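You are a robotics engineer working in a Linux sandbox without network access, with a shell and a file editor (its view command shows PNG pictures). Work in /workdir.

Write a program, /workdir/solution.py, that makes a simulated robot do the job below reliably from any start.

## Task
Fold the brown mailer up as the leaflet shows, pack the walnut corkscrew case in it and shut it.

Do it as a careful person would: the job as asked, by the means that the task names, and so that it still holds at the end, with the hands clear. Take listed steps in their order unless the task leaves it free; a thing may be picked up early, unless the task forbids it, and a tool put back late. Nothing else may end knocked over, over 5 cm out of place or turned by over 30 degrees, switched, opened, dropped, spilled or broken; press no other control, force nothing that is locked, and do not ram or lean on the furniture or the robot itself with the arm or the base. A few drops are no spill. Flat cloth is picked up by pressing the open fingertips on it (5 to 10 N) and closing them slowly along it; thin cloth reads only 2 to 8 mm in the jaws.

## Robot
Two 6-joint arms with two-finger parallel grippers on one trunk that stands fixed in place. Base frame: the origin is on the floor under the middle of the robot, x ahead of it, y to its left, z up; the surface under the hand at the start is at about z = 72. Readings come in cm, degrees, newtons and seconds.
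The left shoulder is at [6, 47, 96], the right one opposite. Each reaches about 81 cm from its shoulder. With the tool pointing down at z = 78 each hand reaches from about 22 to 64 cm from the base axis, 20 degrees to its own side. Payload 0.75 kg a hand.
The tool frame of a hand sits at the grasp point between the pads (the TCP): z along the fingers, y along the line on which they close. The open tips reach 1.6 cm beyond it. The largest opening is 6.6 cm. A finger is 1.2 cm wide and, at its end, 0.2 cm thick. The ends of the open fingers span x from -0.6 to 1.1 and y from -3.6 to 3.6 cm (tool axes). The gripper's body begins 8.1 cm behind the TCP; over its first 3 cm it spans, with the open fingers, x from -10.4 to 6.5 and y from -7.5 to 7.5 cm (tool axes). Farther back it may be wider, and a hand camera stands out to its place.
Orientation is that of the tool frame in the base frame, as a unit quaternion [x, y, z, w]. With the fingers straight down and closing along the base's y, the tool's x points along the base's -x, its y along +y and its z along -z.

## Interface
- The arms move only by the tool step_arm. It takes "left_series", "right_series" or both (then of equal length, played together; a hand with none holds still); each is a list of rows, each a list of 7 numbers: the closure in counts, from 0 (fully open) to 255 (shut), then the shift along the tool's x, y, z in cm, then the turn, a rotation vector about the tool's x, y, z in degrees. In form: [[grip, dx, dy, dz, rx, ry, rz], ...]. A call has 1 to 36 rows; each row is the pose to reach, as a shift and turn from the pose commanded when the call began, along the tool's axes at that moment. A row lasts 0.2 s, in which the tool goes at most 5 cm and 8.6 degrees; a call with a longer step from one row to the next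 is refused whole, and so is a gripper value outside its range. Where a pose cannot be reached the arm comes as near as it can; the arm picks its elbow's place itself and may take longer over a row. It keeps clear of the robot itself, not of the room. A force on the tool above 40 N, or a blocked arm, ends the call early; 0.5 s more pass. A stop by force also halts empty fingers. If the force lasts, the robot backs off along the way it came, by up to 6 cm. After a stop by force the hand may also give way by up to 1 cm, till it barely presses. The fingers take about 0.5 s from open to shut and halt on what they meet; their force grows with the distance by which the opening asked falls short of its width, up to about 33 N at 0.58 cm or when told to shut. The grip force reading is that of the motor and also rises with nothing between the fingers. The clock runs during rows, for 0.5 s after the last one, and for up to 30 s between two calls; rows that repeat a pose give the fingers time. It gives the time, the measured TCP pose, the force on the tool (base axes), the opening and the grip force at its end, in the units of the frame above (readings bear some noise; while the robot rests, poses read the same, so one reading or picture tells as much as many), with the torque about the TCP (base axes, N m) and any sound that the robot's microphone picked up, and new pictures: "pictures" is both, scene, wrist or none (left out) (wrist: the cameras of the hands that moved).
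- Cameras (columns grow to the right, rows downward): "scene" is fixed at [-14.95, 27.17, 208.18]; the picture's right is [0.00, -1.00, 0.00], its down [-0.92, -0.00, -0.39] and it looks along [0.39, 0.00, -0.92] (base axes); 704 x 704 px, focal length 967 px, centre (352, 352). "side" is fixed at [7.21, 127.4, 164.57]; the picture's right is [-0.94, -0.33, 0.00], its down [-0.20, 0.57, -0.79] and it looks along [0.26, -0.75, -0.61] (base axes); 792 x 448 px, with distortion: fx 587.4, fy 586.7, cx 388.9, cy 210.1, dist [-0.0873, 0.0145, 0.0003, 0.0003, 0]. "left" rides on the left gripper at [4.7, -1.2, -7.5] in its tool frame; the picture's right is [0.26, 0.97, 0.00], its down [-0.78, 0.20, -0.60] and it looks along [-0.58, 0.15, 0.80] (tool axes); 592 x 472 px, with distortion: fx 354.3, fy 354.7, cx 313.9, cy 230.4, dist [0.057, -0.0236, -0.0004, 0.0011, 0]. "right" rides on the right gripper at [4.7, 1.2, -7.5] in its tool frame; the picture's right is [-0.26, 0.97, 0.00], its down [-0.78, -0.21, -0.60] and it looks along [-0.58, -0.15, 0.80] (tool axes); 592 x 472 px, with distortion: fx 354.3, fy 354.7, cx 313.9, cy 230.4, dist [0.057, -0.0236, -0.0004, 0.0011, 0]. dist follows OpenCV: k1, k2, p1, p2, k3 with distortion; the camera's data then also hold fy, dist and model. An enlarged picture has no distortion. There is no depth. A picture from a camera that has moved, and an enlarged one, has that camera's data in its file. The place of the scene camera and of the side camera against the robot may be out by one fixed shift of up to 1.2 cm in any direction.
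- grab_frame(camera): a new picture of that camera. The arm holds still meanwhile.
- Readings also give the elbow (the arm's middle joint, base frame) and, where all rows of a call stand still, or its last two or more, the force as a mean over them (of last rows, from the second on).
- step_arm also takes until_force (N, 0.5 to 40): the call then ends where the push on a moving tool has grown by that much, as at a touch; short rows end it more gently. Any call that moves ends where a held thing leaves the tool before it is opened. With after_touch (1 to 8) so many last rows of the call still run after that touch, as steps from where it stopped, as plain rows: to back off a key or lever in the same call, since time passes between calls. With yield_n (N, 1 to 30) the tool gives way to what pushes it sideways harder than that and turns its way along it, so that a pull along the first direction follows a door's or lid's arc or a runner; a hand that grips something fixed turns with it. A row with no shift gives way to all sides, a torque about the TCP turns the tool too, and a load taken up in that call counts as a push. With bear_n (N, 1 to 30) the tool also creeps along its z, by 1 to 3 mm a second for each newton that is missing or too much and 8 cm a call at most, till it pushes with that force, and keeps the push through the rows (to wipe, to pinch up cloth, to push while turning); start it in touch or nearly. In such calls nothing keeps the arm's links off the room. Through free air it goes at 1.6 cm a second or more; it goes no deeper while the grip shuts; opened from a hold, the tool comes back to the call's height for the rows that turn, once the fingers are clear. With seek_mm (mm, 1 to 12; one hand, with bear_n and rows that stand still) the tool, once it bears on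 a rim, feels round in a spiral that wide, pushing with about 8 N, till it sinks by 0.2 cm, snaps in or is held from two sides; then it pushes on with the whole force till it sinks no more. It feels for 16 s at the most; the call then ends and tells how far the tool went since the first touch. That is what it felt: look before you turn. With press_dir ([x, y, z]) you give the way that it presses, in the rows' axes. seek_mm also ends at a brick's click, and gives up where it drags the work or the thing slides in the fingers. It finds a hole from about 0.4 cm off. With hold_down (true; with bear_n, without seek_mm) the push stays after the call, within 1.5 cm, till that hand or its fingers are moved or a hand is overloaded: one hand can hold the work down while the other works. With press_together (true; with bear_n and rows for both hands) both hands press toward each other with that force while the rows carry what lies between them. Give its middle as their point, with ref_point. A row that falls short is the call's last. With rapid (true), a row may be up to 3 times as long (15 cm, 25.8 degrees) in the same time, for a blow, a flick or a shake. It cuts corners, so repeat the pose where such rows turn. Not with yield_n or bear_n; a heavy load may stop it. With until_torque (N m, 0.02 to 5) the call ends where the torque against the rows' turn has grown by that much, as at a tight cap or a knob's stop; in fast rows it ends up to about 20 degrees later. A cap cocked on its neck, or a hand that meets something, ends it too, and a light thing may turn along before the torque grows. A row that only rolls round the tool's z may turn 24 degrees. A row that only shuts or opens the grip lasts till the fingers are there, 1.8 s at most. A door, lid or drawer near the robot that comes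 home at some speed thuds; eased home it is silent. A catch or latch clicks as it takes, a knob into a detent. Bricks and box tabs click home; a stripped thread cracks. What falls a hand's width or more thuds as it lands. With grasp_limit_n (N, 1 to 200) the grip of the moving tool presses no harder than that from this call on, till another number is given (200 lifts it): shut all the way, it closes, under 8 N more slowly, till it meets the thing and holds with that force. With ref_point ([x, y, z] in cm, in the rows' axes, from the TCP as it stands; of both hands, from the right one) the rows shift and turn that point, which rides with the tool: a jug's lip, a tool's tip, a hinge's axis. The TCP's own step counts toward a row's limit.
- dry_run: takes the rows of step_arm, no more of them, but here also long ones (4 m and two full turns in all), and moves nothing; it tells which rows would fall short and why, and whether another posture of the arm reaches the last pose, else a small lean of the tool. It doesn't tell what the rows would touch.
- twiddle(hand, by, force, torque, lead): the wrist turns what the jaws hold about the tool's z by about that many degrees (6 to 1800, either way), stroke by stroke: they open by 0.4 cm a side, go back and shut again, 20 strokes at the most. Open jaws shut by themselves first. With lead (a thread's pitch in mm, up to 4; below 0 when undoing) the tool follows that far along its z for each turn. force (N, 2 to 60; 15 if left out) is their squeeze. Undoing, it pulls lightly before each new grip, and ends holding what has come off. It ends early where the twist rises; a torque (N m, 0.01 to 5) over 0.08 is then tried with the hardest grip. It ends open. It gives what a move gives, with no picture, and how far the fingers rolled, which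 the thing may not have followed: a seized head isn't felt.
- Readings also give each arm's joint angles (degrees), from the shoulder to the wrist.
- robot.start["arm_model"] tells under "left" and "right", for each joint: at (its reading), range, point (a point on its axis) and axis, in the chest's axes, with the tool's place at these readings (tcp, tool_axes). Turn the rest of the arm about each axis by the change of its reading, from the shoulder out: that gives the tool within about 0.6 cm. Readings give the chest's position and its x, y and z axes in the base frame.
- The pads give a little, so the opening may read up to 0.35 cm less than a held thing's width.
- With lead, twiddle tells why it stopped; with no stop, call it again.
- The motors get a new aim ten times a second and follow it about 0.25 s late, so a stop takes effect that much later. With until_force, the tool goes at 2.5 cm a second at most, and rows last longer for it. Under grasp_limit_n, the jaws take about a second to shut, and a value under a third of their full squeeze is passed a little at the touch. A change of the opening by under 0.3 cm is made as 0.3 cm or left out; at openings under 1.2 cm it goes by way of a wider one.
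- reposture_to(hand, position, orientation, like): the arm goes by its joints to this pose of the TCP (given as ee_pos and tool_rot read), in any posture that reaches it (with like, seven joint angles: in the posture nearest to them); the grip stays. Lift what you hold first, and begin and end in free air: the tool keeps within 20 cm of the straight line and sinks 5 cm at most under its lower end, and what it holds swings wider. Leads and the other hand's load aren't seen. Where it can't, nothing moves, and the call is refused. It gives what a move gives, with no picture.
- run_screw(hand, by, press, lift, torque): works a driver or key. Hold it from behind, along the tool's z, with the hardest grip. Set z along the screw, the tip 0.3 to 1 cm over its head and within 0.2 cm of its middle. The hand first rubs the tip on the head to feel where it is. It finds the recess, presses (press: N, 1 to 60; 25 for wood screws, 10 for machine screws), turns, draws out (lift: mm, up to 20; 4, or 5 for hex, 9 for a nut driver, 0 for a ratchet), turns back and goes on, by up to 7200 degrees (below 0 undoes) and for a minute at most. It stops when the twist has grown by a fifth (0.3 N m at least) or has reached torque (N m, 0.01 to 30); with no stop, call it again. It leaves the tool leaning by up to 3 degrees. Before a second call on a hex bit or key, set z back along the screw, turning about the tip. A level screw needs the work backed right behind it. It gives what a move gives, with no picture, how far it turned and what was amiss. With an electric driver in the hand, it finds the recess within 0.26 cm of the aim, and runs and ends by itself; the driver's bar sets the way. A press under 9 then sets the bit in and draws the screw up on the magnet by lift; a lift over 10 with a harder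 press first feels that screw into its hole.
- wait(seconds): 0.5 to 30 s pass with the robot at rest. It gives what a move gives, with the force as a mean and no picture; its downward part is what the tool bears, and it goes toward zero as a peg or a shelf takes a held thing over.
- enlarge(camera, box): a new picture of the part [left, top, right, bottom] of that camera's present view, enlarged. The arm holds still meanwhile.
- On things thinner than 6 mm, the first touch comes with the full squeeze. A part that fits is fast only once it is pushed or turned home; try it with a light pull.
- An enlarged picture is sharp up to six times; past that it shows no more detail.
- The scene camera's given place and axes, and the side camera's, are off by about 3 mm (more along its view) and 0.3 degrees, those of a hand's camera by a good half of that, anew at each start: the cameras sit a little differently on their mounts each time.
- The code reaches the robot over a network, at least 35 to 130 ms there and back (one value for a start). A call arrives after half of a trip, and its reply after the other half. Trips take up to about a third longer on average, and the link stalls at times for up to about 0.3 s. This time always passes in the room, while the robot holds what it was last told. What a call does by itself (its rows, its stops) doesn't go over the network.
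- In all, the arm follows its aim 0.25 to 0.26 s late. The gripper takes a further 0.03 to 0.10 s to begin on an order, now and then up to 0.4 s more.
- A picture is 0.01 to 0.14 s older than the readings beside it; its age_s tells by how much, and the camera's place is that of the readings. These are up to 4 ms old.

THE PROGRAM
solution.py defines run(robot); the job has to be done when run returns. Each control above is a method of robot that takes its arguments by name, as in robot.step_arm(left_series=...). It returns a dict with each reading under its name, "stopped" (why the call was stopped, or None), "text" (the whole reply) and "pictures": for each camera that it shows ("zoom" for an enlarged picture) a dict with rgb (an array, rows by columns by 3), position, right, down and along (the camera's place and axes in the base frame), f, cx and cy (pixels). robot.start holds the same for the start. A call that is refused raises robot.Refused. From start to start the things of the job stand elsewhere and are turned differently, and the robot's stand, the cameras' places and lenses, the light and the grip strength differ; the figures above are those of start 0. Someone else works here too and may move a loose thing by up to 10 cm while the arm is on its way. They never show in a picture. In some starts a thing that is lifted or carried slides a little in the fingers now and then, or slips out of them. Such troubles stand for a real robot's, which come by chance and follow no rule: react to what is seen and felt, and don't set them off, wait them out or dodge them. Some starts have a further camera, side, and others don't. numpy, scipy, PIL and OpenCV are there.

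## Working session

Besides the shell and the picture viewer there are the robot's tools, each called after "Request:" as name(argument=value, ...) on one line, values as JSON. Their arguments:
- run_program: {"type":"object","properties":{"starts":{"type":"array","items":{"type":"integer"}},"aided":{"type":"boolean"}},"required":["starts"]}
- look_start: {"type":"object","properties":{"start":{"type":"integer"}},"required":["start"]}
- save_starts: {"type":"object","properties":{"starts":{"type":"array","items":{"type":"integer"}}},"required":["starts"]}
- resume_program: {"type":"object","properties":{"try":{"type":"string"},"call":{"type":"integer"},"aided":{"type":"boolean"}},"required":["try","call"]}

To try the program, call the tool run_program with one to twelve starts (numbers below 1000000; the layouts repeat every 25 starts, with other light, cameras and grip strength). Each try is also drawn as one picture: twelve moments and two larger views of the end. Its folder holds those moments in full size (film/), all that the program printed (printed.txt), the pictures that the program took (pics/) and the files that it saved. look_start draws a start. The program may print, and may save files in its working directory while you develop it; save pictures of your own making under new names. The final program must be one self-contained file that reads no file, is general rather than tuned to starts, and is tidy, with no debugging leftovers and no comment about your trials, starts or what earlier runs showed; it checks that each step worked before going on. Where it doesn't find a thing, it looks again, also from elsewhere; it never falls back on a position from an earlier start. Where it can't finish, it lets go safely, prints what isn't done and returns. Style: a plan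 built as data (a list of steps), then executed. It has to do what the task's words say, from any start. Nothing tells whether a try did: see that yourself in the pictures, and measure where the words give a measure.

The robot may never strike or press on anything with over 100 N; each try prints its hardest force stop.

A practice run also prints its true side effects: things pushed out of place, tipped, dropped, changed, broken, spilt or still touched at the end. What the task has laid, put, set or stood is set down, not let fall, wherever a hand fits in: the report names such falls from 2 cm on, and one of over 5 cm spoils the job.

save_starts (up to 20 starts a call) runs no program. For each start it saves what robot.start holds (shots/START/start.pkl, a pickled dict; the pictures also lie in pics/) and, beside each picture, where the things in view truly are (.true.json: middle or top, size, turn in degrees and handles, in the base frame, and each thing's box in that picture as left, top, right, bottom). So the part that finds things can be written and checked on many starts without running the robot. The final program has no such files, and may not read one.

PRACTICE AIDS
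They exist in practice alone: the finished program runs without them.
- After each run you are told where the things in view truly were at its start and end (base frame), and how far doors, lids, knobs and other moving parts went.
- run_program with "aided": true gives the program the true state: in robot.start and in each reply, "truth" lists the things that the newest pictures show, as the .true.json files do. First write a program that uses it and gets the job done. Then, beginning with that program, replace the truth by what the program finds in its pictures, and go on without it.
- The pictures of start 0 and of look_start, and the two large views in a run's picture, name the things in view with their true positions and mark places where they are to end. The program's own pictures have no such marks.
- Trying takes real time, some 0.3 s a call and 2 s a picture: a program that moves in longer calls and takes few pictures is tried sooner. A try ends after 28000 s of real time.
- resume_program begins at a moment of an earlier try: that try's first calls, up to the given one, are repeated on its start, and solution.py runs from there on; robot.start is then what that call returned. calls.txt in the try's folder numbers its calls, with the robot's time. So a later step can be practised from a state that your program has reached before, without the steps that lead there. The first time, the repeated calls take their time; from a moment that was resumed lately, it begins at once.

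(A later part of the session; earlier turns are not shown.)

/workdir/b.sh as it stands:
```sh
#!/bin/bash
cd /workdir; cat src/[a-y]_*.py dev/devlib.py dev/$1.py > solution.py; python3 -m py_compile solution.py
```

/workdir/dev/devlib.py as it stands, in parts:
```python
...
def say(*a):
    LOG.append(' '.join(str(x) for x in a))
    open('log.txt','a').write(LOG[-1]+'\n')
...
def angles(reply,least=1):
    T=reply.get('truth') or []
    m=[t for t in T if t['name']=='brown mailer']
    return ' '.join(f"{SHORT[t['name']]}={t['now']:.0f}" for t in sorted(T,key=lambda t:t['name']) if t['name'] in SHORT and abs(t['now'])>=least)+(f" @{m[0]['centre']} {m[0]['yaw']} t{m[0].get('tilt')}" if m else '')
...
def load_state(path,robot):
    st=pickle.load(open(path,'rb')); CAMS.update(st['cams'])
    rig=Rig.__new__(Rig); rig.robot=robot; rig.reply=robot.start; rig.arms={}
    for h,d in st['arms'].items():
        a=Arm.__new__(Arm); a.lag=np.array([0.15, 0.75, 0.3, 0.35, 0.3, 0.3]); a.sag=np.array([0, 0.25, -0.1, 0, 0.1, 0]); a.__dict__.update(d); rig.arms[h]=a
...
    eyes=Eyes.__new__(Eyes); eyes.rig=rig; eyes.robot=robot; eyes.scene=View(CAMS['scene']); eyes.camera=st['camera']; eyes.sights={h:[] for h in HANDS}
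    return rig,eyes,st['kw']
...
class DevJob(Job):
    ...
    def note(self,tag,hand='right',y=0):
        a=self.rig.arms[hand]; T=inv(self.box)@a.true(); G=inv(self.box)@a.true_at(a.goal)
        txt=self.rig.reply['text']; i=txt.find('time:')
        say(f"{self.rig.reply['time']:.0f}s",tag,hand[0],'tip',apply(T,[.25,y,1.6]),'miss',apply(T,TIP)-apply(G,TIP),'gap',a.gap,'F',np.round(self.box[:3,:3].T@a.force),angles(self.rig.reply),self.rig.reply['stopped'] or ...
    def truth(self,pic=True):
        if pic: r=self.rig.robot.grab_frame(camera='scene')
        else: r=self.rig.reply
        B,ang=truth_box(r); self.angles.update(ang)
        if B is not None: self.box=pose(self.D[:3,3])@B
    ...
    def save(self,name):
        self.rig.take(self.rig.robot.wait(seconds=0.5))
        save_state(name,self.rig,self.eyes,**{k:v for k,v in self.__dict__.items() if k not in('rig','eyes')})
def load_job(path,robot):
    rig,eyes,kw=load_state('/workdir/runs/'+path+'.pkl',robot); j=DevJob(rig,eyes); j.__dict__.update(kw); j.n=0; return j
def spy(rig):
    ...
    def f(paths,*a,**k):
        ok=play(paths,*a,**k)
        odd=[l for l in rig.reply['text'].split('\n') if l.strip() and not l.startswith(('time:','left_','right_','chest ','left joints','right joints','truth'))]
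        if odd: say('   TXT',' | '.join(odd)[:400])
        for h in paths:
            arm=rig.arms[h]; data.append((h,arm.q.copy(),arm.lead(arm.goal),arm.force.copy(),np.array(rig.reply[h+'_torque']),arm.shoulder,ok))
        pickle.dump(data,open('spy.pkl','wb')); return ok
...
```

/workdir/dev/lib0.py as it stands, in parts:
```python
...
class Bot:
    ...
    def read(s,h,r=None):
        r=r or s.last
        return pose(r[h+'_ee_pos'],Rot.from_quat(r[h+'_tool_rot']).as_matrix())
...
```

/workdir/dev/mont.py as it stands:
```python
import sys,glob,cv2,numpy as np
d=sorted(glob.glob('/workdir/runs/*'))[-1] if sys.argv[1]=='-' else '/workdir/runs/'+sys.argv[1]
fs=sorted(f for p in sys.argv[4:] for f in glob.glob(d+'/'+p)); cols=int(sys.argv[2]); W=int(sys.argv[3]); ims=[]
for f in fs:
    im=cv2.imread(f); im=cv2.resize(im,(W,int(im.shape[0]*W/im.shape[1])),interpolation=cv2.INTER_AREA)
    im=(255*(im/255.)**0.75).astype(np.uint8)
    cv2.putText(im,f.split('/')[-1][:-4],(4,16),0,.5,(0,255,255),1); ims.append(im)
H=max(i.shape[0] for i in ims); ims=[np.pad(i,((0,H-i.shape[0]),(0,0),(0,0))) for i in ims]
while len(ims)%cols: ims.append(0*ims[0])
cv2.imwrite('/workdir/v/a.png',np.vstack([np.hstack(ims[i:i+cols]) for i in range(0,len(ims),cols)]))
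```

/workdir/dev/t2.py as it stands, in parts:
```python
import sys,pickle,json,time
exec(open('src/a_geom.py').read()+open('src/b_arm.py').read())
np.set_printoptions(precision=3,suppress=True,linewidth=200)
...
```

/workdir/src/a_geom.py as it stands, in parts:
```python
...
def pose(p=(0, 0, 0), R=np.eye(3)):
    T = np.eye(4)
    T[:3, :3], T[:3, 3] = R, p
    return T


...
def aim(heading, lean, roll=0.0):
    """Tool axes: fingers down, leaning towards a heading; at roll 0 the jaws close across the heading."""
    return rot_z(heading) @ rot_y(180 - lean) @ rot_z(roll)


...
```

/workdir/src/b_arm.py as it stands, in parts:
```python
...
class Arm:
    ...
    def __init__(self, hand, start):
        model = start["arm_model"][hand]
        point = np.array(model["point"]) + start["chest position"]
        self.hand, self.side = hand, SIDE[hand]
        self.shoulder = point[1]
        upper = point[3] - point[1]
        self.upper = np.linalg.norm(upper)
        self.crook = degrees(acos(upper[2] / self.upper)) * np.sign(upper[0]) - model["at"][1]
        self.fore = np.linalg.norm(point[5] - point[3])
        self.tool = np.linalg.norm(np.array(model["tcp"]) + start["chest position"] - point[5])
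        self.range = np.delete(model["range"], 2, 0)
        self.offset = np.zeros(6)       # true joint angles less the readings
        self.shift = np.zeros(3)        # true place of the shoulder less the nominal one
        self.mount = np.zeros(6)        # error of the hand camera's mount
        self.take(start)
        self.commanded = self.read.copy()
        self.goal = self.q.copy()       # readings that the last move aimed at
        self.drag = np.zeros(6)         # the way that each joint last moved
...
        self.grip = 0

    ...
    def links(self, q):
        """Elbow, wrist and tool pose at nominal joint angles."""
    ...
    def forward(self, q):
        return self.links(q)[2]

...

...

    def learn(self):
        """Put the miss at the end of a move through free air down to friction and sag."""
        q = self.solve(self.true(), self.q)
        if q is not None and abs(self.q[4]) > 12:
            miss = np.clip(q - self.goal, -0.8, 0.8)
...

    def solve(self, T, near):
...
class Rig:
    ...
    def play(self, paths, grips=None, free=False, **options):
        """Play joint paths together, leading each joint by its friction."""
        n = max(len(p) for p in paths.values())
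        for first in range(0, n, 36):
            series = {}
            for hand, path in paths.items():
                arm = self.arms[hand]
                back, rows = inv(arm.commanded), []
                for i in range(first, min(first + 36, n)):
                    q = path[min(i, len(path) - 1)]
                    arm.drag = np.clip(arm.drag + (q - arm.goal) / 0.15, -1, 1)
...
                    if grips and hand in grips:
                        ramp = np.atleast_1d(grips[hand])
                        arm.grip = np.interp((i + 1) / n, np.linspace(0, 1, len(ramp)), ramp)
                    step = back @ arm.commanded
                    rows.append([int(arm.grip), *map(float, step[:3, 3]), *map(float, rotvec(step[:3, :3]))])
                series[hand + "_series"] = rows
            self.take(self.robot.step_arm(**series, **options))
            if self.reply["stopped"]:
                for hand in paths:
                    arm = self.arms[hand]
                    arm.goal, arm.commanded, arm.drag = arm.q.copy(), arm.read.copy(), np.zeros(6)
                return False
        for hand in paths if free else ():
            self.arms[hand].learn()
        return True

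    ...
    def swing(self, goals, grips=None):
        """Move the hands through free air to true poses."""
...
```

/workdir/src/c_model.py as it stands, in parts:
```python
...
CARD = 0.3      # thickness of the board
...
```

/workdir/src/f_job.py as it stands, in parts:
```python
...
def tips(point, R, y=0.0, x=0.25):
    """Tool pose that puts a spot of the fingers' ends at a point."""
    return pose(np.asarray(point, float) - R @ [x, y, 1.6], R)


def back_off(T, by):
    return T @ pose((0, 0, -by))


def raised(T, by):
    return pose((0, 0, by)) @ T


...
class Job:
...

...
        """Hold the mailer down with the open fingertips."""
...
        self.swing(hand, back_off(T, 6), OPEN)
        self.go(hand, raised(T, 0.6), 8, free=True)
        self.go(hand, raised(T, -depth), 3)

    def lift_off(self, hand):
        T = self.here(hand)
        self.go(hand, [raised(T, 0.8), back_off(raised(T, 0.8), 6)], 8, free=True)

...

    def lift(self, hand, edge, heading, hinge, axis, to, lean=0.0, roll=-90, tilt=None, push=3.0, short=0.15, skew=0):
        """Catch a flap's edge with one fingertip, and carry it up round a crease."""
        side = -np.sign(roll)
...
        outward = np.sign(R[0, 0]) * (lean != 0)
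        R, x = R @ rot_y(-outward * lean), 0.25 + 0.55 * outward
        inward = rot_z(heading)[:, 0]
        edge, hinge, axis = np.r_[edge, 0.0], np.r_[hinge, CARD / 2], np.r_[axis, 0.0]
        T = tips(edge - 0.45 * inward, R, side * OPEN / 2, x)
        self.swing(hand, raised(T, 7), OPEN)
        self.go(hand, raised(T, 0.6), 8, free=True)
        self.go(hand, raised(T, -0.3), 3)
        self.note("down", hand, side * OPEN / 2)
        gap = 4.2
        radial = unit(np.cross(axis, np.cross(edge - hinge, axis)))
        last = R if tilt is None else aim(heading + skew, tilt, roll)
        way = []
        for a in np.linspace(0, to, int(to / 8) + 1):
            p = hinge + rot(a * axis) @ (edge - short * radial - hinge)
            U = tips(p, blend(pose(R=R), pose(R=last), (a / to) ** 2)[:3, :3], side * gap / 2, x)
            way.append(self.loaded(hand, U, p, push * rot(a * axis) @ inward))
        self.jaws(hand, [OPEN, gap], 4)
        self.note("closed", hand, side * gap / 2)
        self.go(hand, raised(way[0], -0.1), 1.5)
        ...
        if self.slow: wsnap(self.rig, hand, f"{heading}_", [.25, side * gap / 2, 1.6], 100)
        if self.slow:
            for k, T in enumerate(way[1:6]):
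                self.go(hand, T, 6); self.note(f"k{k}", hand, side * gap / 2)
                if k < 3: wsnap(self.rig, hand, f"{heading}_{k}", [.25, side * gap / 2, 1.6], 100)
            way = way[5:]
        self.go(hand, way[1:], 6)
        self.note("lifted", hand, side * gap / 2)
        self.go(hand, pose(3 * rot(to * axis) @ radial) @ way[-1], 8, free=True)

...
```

```bash
cd /workdir; cat > dev/fric.py <<'E'
import pickle,glob,numpy as np
np.set_printoptions(precision=2,suppress=True,linewidth=200)
for f in sorted(glob.glob('runs/*/fric.pkl')):
  D=pickle.load(open(f,'rb'))
  for h in('left','right'):
    d=[x for x in D if x[0]==h]; print(f,h)
    for p in range(6):
        s=[x for x in d[6*p:6*p+6] if x[4]%2==1 or x[4]==0]; E=np.array([x[1]-x[2] for x in d[6*p:6*p+6]]); G=np.array([x[3] for x in d[6*p:6*p+6]])
        up=np.array([np.median(E[G[:,j]>.9,j]) for j in range(6)]); dn=np.array([np.median(E[G[:,j]<-.9,j]) for j in range(6)])
        print(np.round(s[0][1]).astype(int),'lag',(dn-up)/2,'sag',(dn+up)/2)
E
python3 dev/fric.py
```

```text
runs/019_start18/fric.pkl left
[ 42  10 125   1  45  -9] lag [0.19 0.62 0.55 0.05 0.25 0.01] sag [-0.15  0.12 -0.01  0.11 -0.03  0.  ]
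[47 31 98  1 53 -1] lag [0.08 0.71 0.43 0.08 0.32 0.01] sag [ 0.13  0.48 -0.32 -0.26  0.11  0.12]
[ 38  31  93   9  31 -20] lag [0.05 0.82 0.37 0.25 0.29 0.16] sag [ 0.04  0.63 -0.17 -0.11  0.31  0.12]
[48 10 99  0 60 -2] lag [0.17 0.7  0.53 0.15 0.33 0.11] sag [-0.02  0.33 -0.11 -0.07  0.14 -0.  ]
[ 37  19 132 -86 -32  43] lag [0.14 0.61 0.33 0.19 0.15 0.01] sag [ 0.07  0.16 -0.13 -0.2   0.31  0.08]
[ 20  35 119 -79 -67  30] lag [0.04 0.5  0.5  0.14 0.12 0.04] sag [ 0.08  0.39 -0.1   0.23 -0.18  0.13]
runs/019_start18/fric.pkl right
[ 42  10 125   1  45  -9] lag [0.14 0.69 0.45 0.05 0.23 0.18] sag [ 0.   -0.05  0.09  0.31 -0.09 -0.29]
[47 31 97  1 53 -1] lag [0.12 0.73 0.24 0.18 0.26 0.06] sag [-0.01  0.28 -0.08  0.18  0.04 -0.08]
[ 38  31  93   9  32 -20] lag [0.1  0.77 0.29 0.06 0.22 0.34] sag [-0.02  0.44  0.01  0.65  0.16 -0.39]
[48 10 99 -1 60 -2] lag [0.06 0.76 0.59 0.14 0.35 0.25] sag [-0.02  0.08  0.13  0.19 -0.04 -0.11]
[ 37  19 132 -86 -33  43] lag [0.14 0.58 0.35 0.24 0.2  0.01] sag [ 0.16  0.09  0.07  0.54 -0.17 -0.23]
[ 20  35 119 -79 -67  30] lag [0.08 0.79 0.46 0.2  0.13 0.1 ] sag [ 0.17  0.15  0.1   0.27 -0.28  0.24]
runs/019_start2/fric.pkl left
[ 42  11 125   1  46  -8] lag [0.1  0.66 0.41 0.23 0.24 0.18] sag [-0.01 -0.16 -0.06 -0.05  0.11  0.07]
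[47 31 97  1 53 -1] lag [0.11 0.78 0.18 0.03 0.32 0.31] sag [ 0.06  0.08 -0.02 -0.15  0.12 -0.02]
[ 38  31  93   9  32 -19] lag [0.05 0.83 0.48 0.36 0.21 0.34] sag [0.06 0.23 0.03 0.14 0.21 0.12]
[49 10 99 -1 60 -1] lag [0.06 0.66 0.4  0.12 0.15 0.19] sag [ 0.01  0.03  0.03 -0.17  0.32  0.17]
[ 37  19 132 -86 -32  44] lag [0.14 0.6  0.45 0.02 0.19 0.28] sag [ 0.08 -0.14 -0.05 -0.43  0.16  0.46]
[ 20  35 119 -79 -66  30] lag [0.12 0.78 0.45 0.22 0.04 0.18] sag [ 0.17  0.06 -0.1   0.1  -0.13  0.14]
runs/019_start2/fric.pkl right
[ 41  10 125   1  45  -9] lag [0.03 0.62 0.5  0.17 0.35 0.11] sag [-0.06  0.01 -0.02 -0.17 -0.08  0.1 ]
[47 31 97  1 53 -1] lag [ 0.12  0.79  0.23  0.32  0.14 -0.19] sag [ 0.01  0.39 -0.07 -0.26 -0.04 -0.  ]
[ 38  31  93   9  32 -19] lag [0.12 0.87 0.55 0.07 0.16 0.1 ] sag [-0.05  0.49 -0.11  0.36  0.38 -0.13]
[49 10 99 -1 60 -1] lag [0.17 0.68 0.5  0.16 0.22 0.32] sag [ 0.    0.25  0.12 -0.14 -0.02 -0.03]
[ 37  19 132 -86 -33  43] lag [0.2  0.62 0.42 0.12 0.24 0.02] sag [-0.02  0.14 -0.14 -0.09  0.    0.1 ]
[ 20  35 119 -79 -67  30] lag [0.15 0.66 0.41 0.21 0.09 0.23] sag [ 0.15  0.25 -0.21  0.05 -0.05  0.34]
```

```bash
cd /workdir; python3 - <<'E'
s=open('src/b_arm.py').read()
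s=s.replace("""        self.lag = np.array([0.15, 0.75, 0.3, 0.35, 0.3, 0.3])      # degrees by which friction holds each joint back
        self.sag = np.array([0, 0.25, -0.1, 0, 0.1, 0])             # degrees by which each rests off its command
""","""        self.lag = np.array([0.11, 0.65, 0.43, 0.16, 0.23, 0.16])   # degrees by which friction holds each joint back
        self.sag = np.array([0, 0.03, -0.04, 0, 0.08, 0])           # degrees by which each rests off its command
""")
s=s.replace("""            self.sag = self.sag + 0.4 * miss
            self.lag = np.clip(self.lag - 0.3 * miss * self.drag, 0.05, 1.3)
""","""            self.sag = self.sag + 0.5 * miss
            self.lag = np.clip(self.lag - 0.08 * miss * self.drag, 0.05, 1.3)
""")
s=s.replace('''    def learn(self):''','''    def lead(self, q):
        """Joint angles to ask for so that the arm comes to rest at q; the shoulder's share grows with the reach."""
        _, wrist, T = self.links(q)
        extra = (np.linalg.norm(((wrist + T[:3, 3]) / 2 - self.shoulder)[:2]) - 35) * np.eye(6)[1]
        return q + (self.lag + 0.0105 * extra) * self.drag - self.sag - 0.028 * extra

    def learn(self):''')
s=s.replace("arm.forward(q + arm.lag * arm.drag - arm.sag)","arm.forward(arm.lead(q))")
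open('src/b_arm.py','w').write(s)
s=open('dev/devlib.py').read()
s=s.replace("arm.goal+arm.lag*arm.drag-arm.sag","arm.lead(arm.goal)")
s=s.replace("a.__dict__.update(d); rig.arms[h]=a","a.__dict__.update(d); rig.arms[h]=a\n        if path<'/workdir/runs/019': a.lag=np.array([0.11, 0.65, 0.43, 0.16, 0.23, 0.16]); a.sag=np.array([0, 0.03, -0.04, 0, 0.08, 0])")
open('dev/devlib.py','w').write(s)
s=open('src/f_job.py').read()
s=s.replace("""        R = aim(heading, 10, roll)
        outward""","""        R = aim(heading + skew, 10, roll)
        outward""").replace("push=3.0, short=0.15):","push=3.0, short=0.15, skew=0):").replace("aim(heading, tilt, roll)","aim(heading + skew, tilt, roll)")
s=s.replace("""back_off(raised(T, 0.8), 6)], 8)""","""back_off(raised(T, 0.8), 6)], 8, free=True)""")
s=s.replace("""@ radial) @ way[-1], 8)""","""@ radial) @ way[-1], 8, free=True)""")
s=s.replace("def press(self, hand, x, y=0.0, lean=12, depth=0.8):","def press(self, hand, x, y=0.0, lean=12, depth=0.8, heading=180, roll=180):").replace("T = tips((x, y, CARD), aim(180, lean, 180), x=-0.3)","T = tips((x, y, CARD), aim(heading, lean, roll), x=0.25 + 0.55 * cos(radians(roll)))")
open('src/f_job.py','w').write(s)
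E
cat > dev/e8.py <<'E'
def run(robot):
    j=load_job('017_start2/s2',robot); rig=j.rig; spy(rig); j.truth(); j.slow=True
    j.press('left',0,13,depth=.9,heading=90,lean=8,roll=0); j.note('press','left'); j.truth()
    j.lift('right',(3.5,-9.95),90,(0,-5.15),(-1,0),100,roll=90,push=4); j.note('off')
    j.truth(); say(j.angles['front'])
    j.swing('right',pose((16,5,18),aim(150,10)))
    j.lift_off('left'); j.press('left',7,0); j.note('press','left'); j.truth()
    j.lift('right',(9.2,18.78),-110,(0,5.15),(1,0),85,lean=33,roll=90,tilt=-20,short=.3,push=2.5,skew=-12); j.note('off')
    j.truth(); j.note('end')
    j.save('s3')
E
./b.sh e8; python3 dev/fake.py | grep -v ^k
```

```text
press l q [46. 63. 51. -9. 64. 43.] {'hh': 30.1, 'low': 6.6, 'plat': 23.9, 'q5': 63.7, 'dq': 6.4}
down r q [ 70.  51.  73.  -9.  52. 164.] {'hh': 6.3, 'low': 7.7, 'plat': 3.3, 'q5': 52.2, 'dq': 9.0}
closed r q [ 70.  51.  73.  -9.  52. 164.] {'hh': 7.3, 'low': 7.7, 'plat': 3.3, 'q5': 52.2, 'dq': 0.0}
pushed r q [ 68.  51.  73.  -9.  52. 163.] {'hh': 5.9, 'low': 7.8, 'plat': 3.6, 'q5': 52.2, 'dq': 0.3}
lifted r q [ 65.  49.  67.  -8.  59. 158.] {'hh': 4.7, 'low': 11.2, 'plat': 5.5, 'q5': 56.0, 'dq': 1.1}
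off r q [ 65.  47.  65.  -8.  63. 157.] {'hh': 4.0, 'low': 13.5, 'plat': 7.8, 'q5': 61.0, 'dq': 1.9}
press l q [ 46.  37. 105.  14.  32. 117.] {'hh': 0.9, 'low': 7.1, 'plat': 8.6, 'q5': 32.2, 'dq': 8.3}
down r q [ 39.  60.  60.  37.  35. -42.] {'hh': 11.6, 'low': 3.4, 'plat': 20.2, 'q5': 34.9, 'dq': 5.3}
closed r q [ 39.  60.  60.  37.  35. -42.] {'hh': 11.7, 'low': 3.4, 'plat': 27.1, 'q5': 34.9, 'dq': 0.0}
pushed r q [ 40.  59.  62.  37.  33. -42.] {'hh': 10.6, 'low': 3.2, 'plat': 26.2, 'q5': 33.5, 'dq': 0.5}
lifted r q [ 61.  51.  49. -18.  80.   5.] {'hh': 1.8, 'low': 14.5, 'plat': 14.4, 'q5': 45.7, 'dq': 5.1}
off r q [ 61.  50.  45. -18.  84.   3.] {'hh': 2.4, 'low': 20.3, 'plat': 15.0, 'q5': 81.9, 'dq': 2.4}
end r q [ 61.  50.  45. -18.  84.   3.] {'hh': 99.0, 'low': 99.0, 'plat': 99.0, 'q5': 99.0, 'dq': 0.0}
```

```bash
cd /workdir && ls && ls runs | tail -5 && cat b.sh l.sh && wc -l src/*.py dev/*.py
```

```text
__pycache__
b.sh
dev
l.sh
pics
runs
shots
solution.py
src
start0
state
v
016_start2
017_start2
018_start2
019_start18
019_start2
#!/bin/bash
cd /workdir; cat src/[a-y]_*.py dev/devlib.py dev/$1.py > solution.py; python3 -m py_compile solution.py
#!/bin/bash
cd /workdir; d=$(ls -d runs/* | tail -1); cut -c1-${W:-230} $d/log.txt; tail -1 $d/calls.txt | cut -c1-60; [ -n "$1" ] && python3 dev/mont.py - "$@"; true
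   89 src/a_geom.py
  181 src/b_arm.py
   53 src/c_model.py
  139 src/d_see.py
  116 src/e_eyes.py
  135 src/f_job.py
   80 dev/devlib.py
   13 dev/e1.py
   23 dev/e2.py
   18 dev/e3.py
   26 dev/e4.py
   16 dev/e5.py
   27 dev/e6.py
   20 dev/e7.py
   10 dev/e8.py
   13 dev/e9.py
   41 dev/fake.py
   58 dev/fit0.py
   32 dev/fit1.py
   26 dev/fit2.py
   10 dev/fric.py
   64 dev/lib0.py
   10 dev/mont.py
   17 dev/stiff.py
    9 dev/t1.py
   23 dev/t2.py
   11 dev/t3.py
   20 dev/u.py
 1280 total
```

```bash
cd /workdir && cat src/a_geom.py src/b_arm.py src/c_model.py
```

```text
from math import acos, atan2, cos, degrees, hypot, radians, sin

import cv2
import numpy as np
from scipy.ndimage import map_coordinates
from scipy.optimize import least_squares
from scipy.spatial.transform import Rotation

TABLE = 72.0
HANDS = ("left", "right")
SIDE = {"left": -1, "right": 1}


class Failed(Exception):
    """A step did not work and cannot be made good."""


# ---------------------------------------------------------------- geometry

def unit(v):
    v = np.asarray(v, float)
    return v / np.linalg.norm(v)


def wrap(a, period=360.0):
    return (a + period / 2) % period - period / 2


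def rot(vec):
    """Rotation matrix of a rotation vector in degrees."""
    return cv2.Rodrigues(np.radians(np.asarray(vec, float)))[0]


def rotvec(R):
    return np.degrees(Rotation.from_matrix(R).as_rotvec())


def rot_y(a):
    c, s = cos(radians(a)), sin(radians(a))
    return np.array([[c, 0, s], [0, 1, 0], [-s, 0, c]])


def rot_z(a):
    c, s = cos(radians(a)), sin(radians(a))
    return np.array([[c, -s, 0], [s, c, 0], [0, 0, 1]])


def pose(p=(0, 0, 0), R=np.eye(3)):
    T = np.eye(4)
    T[:3, :3], T[:3, 3] = R, p
    return T


def inv(T):
    return pose(-T[:3, :3].T @ T[:3, 3], T[:3, :3].T)


def apply(T, points):
    return np.asarray(points, float) @ T[:3, :3].T + T[:3, 3]


def nudge(x):
    """Pose of a shift and a rotation vector."""
    return pose(x[:3], rot(x[3:6]))


def flat(x, y, yaw):
    """Pose of a thing that lies on the table."""
    return pose((x, y, TABLE), rot_z(yaw))


def yaw_of(T):
    return degrees(atan2(T[1, 0], T[0, 0]))


def aim(heading, lean, roll=0.0):
    """Tool axes: fingers down, leaning towards a heading; at roll 0 the jaws close across the heading."""
    return rot_z(heading) @ rot_y(180 - lean) @ rot_z(roll)


def blend(A, B, s):
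    return pose(A[:3, 3] + s * (B[:3, 3] - A[:3, 3]), A[:3, :3] @ rot(s * rotvec(A[:3, :3].T @ B[:3, :3])))


def apart(A, B):
    """Distance and angle between two poses."""
    return np.linalg.norm(A[:3, 3] - B[:3, 3]), np.linalg.norm(rotvec(A[:3, :3].T @ B[:3, :3]))


# ---------------------------------------------------------------- the arms

class Arm:
    """Kinematics of one arm, with the errors of its readings."""

    def __init__(self, hand, start):
        model = start["arm_model"][hand]
        point = np.array(model["point"]) + start["chest position"]
        self.hand, self.side = hand, SIDE[hand]
        self.shoulder = point[1]
        upper = point[3] - point[1]
        self.upper = np.linalg.norm(upper)
        self.crook = degrees(acos(upper[2] / self.upper)) * np.sign(upper[0]) - model["at"][1]
        self.fore = np.linalg.norm(point[5] - point[3])
        self.tool = np.linalg.norm(np.array(model["tcp"]) + start["chest position"] - point[5])
        self.range = np.delete(model["range"], 2, 0)
        self.offset = np.zeros(6)       # true joint angles less the readings
        self.shift = np.zeros(3)        # true place of the shoulder less the nominal one
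        self.mount = np.zeros(6)        # error of the hand camera's mount
        self.take(start)
        self.commanded = self.read.copy()
        self.goal = self.q.copy()       # readings that the last move aimed at
        self.drag = np.zeros(6)         # the way that each joint last moved
        self.lag = np.array([0.11, 0.65, 0.43, 0.16, 0.23, 0.16])   # degrees by which friction holds each joint back
        self.sag = np.array([0, 0.03, -0.04, 0, 0.08, 0])           # degrees by which each rests off its command
        self.grip = 0

    def take(self, reply):
        self.read = pose(reply[self.hand + "_ee_pos"], Rotation.from_quat(reply[self.hand + "_tool_rot"]).as_matrix())
        self.q = np.delete(reply[self.hand + "_joint angles"], 2).astype(float)
        self.gap = reply[self.hand + "_finger_gap"]
        self.force = np.array(reply[self.hand + "_wrist_force"])

    def links(self, q):
        """Elbow, wrist and tool pose at nominal joint angles."""
        waist = rot_z(self.side * q[0])
        fore = waist @ rot_y(q[1] + q[2])
        R = fore @ rot_z(self.side * q[3]) @ rot_y(q[4]) @ rot_z(self.side * q[5])
        elbow = self.shoulder + self.upper * (waist @ rot_y(q[1] + self.crook))[:, 2]
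        wrist = elbow + self.fore * fore[:, 2]
        return elbow, wrist, pose(wrist + self.tool * R[:, 2], R)

    def forward(self, q):
        return self.links(q)[2]

    def true_at(self, q, read=None):
        """Where the tool truly is at these readings."""
        T = pose(self.shift) @ self.forward(q + self.offset)
        return T if read is None else T @ inv(self.forward(q)) @ read

    def true(self):
        return self.true_at(self.q, self.read)

    def give(self, T, point):
        """How far a point of the tool yields for each newton, as a matrix."""
        q = self.solve(T, self.goal)
        if q is None:
            raise Failed(f"the {self.hand} hand cannot reach {np.round(T[:3, 3], 1)}")
        own = apply(inv(T), point)
        J = np.stack([apply(self.true_at(q + 0.01 * e), own) - point for e in np.eye(6)], 1) / radians(0.01)
        return J / (100 * np.array([70, 300, 260, 20, 40, 15])) @ J.T

    def lead(self, q):
        """Joint angles to ask for so that the arm comes to rest at q; the shoulder's share grows with the reach."""
        _, wrist, T = self.links(q)
        extra = (np.linalg.norm(((wrist + T[:3, 3]) / 2 - self.shoulder)[:2]) - 35) * np.eye(6)[1]
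        return q + (self.lag + 0.0105 * extra) * self.drag - self.sag - 0.028 * extra

    def learn(self):
        """Put the miss at the end of a move through free air down to friction and sag."""
        q = self.solve(self.true(), self.q)
        if q is not None and abs(self.q[4]) > 12:
            miss = np.clip(q - self.goal, -0.8, 0.8)
            self.sag = self.sag + 0.5 * miss
            self.lag = np.clip(self.lag - 0.08 * miss * self.drag, 0.05, 1.3)

    def solve(self, T, near):
        """Readings at which the tool is truly at T, or None where it is out of reach."""
        w = T[:3, 3] - self.tool * T[:3, 2] - self.shoulder - self.shift
        d = np.linalg.norm(w)
        if not 12 < d < self.upper + self.fore - 0.8:
            return None
        heading, drop = degrees(atan2(w[1], w[0])), degrees(atan2(hypot(w[0], w[1]), w[2]))
        lift = drop - degrees(acos((self.upper ** 2 + d * d - self.fore ** 2) / (2 * self.upper * d))) - self.crook
        fore = drop + degrees(acos((self.fore ** 2 + d * d - self.upper ** 2) / (2 * self.fore * d)))
        M = (rot_z(heading) @ rot_y(fore)).T @ T[:3, :3]
        found = []
        for s in (1, -1):
            q = np.array([self.side * heading, lift, fore - lift,
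                          self.side * degrees(atan2(s * M[1, 2], s * M[0, 2])),
                          s * degrees(acos(np.clip(M[2, 2], -1, 1))),
                          self.side * degrees(atan2(s * M[2, 1], -s * M[2, 0]))]) - self.offset
            found.append(q)
        q = min(found, key=lambda c: np.abs(c - near)[3:].sum())
        return q if np.all(q > self.range[:, 0] + 2) and np.all(q < self.range[:, 1] - 2) else None


class Rig:
    """Both arms and the cameras."""

    def __init__(self, robot):
        self.robot = robot
        self.arms = {h: Arm(h, robot.start) for h in HANDS}
        self.reply = robot.start

    def take(self, reply):
        self.reply = reply
        for arm in self.arms.values():
            arm.take(reply)
        return reply

    def joint_path(self, hand, way, speed, spin):
        """Joint readings, one set a row, along straight lines through the true poses of the way."""
        arm = self.arms[hand]
        q, A, path = arm.goal, arm.true_at(arm.goal), []
        for B in way:
            far, turn = apart(A, B)
            n = max(1, int(np.ceil(max(far / speed, turn / spin) / 0.2)))
            for i in range(1, n + 1):
                q = arm.solve(blend(A, B, i / n), q)
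                if q is None:
                    raise Failed(f"the {hand} hand cannot reach {np.round(B[:3, 3], 1)}")
                path.append(q)
            A = B
        return path

    def swing_path(self, hand, q):
        """Joint readings, one set a row, along a straight line in joint space."""
        arm = self.arms[hand]
        fine = [arm.forward(arm.goal + s * (q - arm.goal)) for s in np.linspace(0, 1, 13)]
        far, turn = 12 * np.max([apart(A, B) for A, B in zip(fine, fine[1:])], 0)
        n = max(2, int(np.ceil(max(far / 4.2, turn / 7.2, np.abs(q - arm.goal).max() / 10))))
        return [arm.goal + (q - arm.goal) * i / n for i in range(1, n + 1)]

    def play(self, paths, grips=None, free=False, **options):
        """Play joint paths together, leading each joint by its friction."""
        n = max(len(p) for p in paths.values())
        for first in range(0, n, 36):
            series = {}
            for hand, path in paths.items():
                arm = self.arms[hand]
                back, rows = inv(arm.commanded), []
                for i in range(first, min(first + 36, n)):
                    q = path[min(i, len(path) - 1)]
                    arm.drag = np.clip(arm.drag + (q - arm.goal) / 0.15, -1, 1)
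                    arm.goal, arm.commanded = q, arm.forward(arm.lead(q))
                    if grips and hand in grips:
                        ramp = np.atleast_1d(grips[hand])
                        arm.grip = np.interp((i + 1) / n, np.linspace(0, 1, len(ramp)), ramp)
                    step = back @ arm.commanded
                    rows.append([int(arm.grip), *map(float, step[:3, 3]), *map(float, rotvec(step[:3, :3]))])
                series[hand + "_series"] = rows
            self.take(self.robot.step_arm(**series, **options))
            if self.reply["stopped"]:
                for hand in paths:
                    arm = self.arms[hand]
                    arm.goal, arm.commanded, arm.drag = arm.q.copy(), arm.read.copy(), np.zeros(6)
                return False
        for hand in paths if free else ():
            self.arms[hand].learn()
        return True

    def move(self, ways, speed=12.0, spin=34.0, grips=None, **options):
        """Move the hands through true poses."""
        ways = {h: w if isinstance(w, list) else [w] for h, w in ways.items()}
        return self.play({h: self.joint_path(h, w, speed, spin) for h, w in ways.items()}, grips, **options)

    def swing(self, goals, grips=None):
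        """Move the hands through free air to true poses."""
        paths = {}
        for hand, T in goals.items():
            q = self.arms[hand].solve(T, np.array([0, 0, 0, 0, 45, 0]))
            if q is None:
                raise Failed(f"the {hand} hand cannot reach {np.round(T[:3, 3], 1)}")
            paths[hand] = self.swing_path(hand, q)
        return self.play(paths, grips, free=True)

    def rest(self, hand, rows=1, grip=None, **options):
        return self.play({hand: [self.arms[hand].goal] * rows}, None if grip is None else {hand: grip}, **options)


# ---------------------------------------------------------------- the mailer
# Its frame: X to the right, Y towards the lid, z up from the table, the origin under the middle of the base.

CARD = 0.3      # thickness of the board
WALL = 4.8      # height of the walls over their creases
MIRROR_X, MIRROR_Y = np.diag([-1.0, 1, 1, 1]), np.diag([1.0, -1, 1, 1])


def both_halves(half):
    return half + [(-x, y) for x, y in half[::-1]]


def list_panels():
    """Each panel: its parent, a point and the direction of its crease, and its outline when flat."""
    ear = [(8.48, 5.48), (12.9, 5.48), (13.28, 5.87), (13.28, 8.2), (10.75, 9.65), (8.48, 9.78)]
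    panels = {
        "base": (None, (0, 0), (1, 0), both_halves([(8.84, -5.15), (8.84, 5.15)])),
        "front": ("base", (0, -5.15), (-1, 0),
                  both_halves([(0.3, -8.9), (0.9, -9.35), (1.07, -9.95), (8.6, -9.95), (8.6, -5.15)])),
        "back": ("base", (0, 5.15), (1, 0), both_halves([(8.6, 5.15), (8.6, 9.95)])),
        "lid": ("back", (0, 9.95), (1, 0), both_halves([(7.8, 9.95), (7.8, 19.9)])),
        "tuck": ("lid", (0, 19.9), (1, 0),
                 both_halves([(7.27, 19.9), (7.27, 22.1), (7.1, 22.95), (6.68, 23.56), (6.05, 24), (5.2, 24.15)]))}
    for hand, s in SIDE.items():
        for name, parent, x, outline in (
                ("front ear", "front", 8.48, [(x, -y) for x, y in ear[::-1]]),
                ("back ear", "back", 8.48, ear),
                ("outer", "base", 8.84, [(8.84, -5.33), (13.64, -5.33), (13.64, 5.33), (8.84, 5.33)]),
                ("top", hand + " outer", 13.64, [(13.64, -4.92), (14.31, -4.9), (14.31, 4.9), (13.64, 4.92)]),
                ("inner", hand + " top", 14.31, [(14.31, -4.9), (18.97, -4.62), (18.97, 4.62), (14.31, 4.9)]),
                ("wing", "lid", 7.7, [(7.7, 10.2), (8.4, 10.35), (9.2, 10.8), (10, 11.7), (10.8, 13), (11.63, 14.45),
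                                      (11.63, 17.9), (7.7, 19.33)])):
            panels[f"{hand} {name}"] = (parent, (s * x, 0), (0, -s), [(s * x, y) for x, y in outline[::s]])
    return panels


PANELS = list_panels()


def panel_poses(angles):
    """For each panel, the motion that takes it from the flat blank to its place at these fold angles."""
    poses = {None: np.eye(4)}
    for name, (parent, point, axis, _) in PANELS.items():
        R, p = rot(np.r_[axis, 0] * angles.get(name, 0.0)), np.r_[point, CARD / 2]
        poses[name] = poses[parent] @ pose(p - R @ p, R)
    return poses


def on_panel(name, angles, x, y, z=0.0):
    """Where a point of the flat blank lies at these fold angles."""
    return apply(panel_poses(angles)[name], (x, y, z))
```

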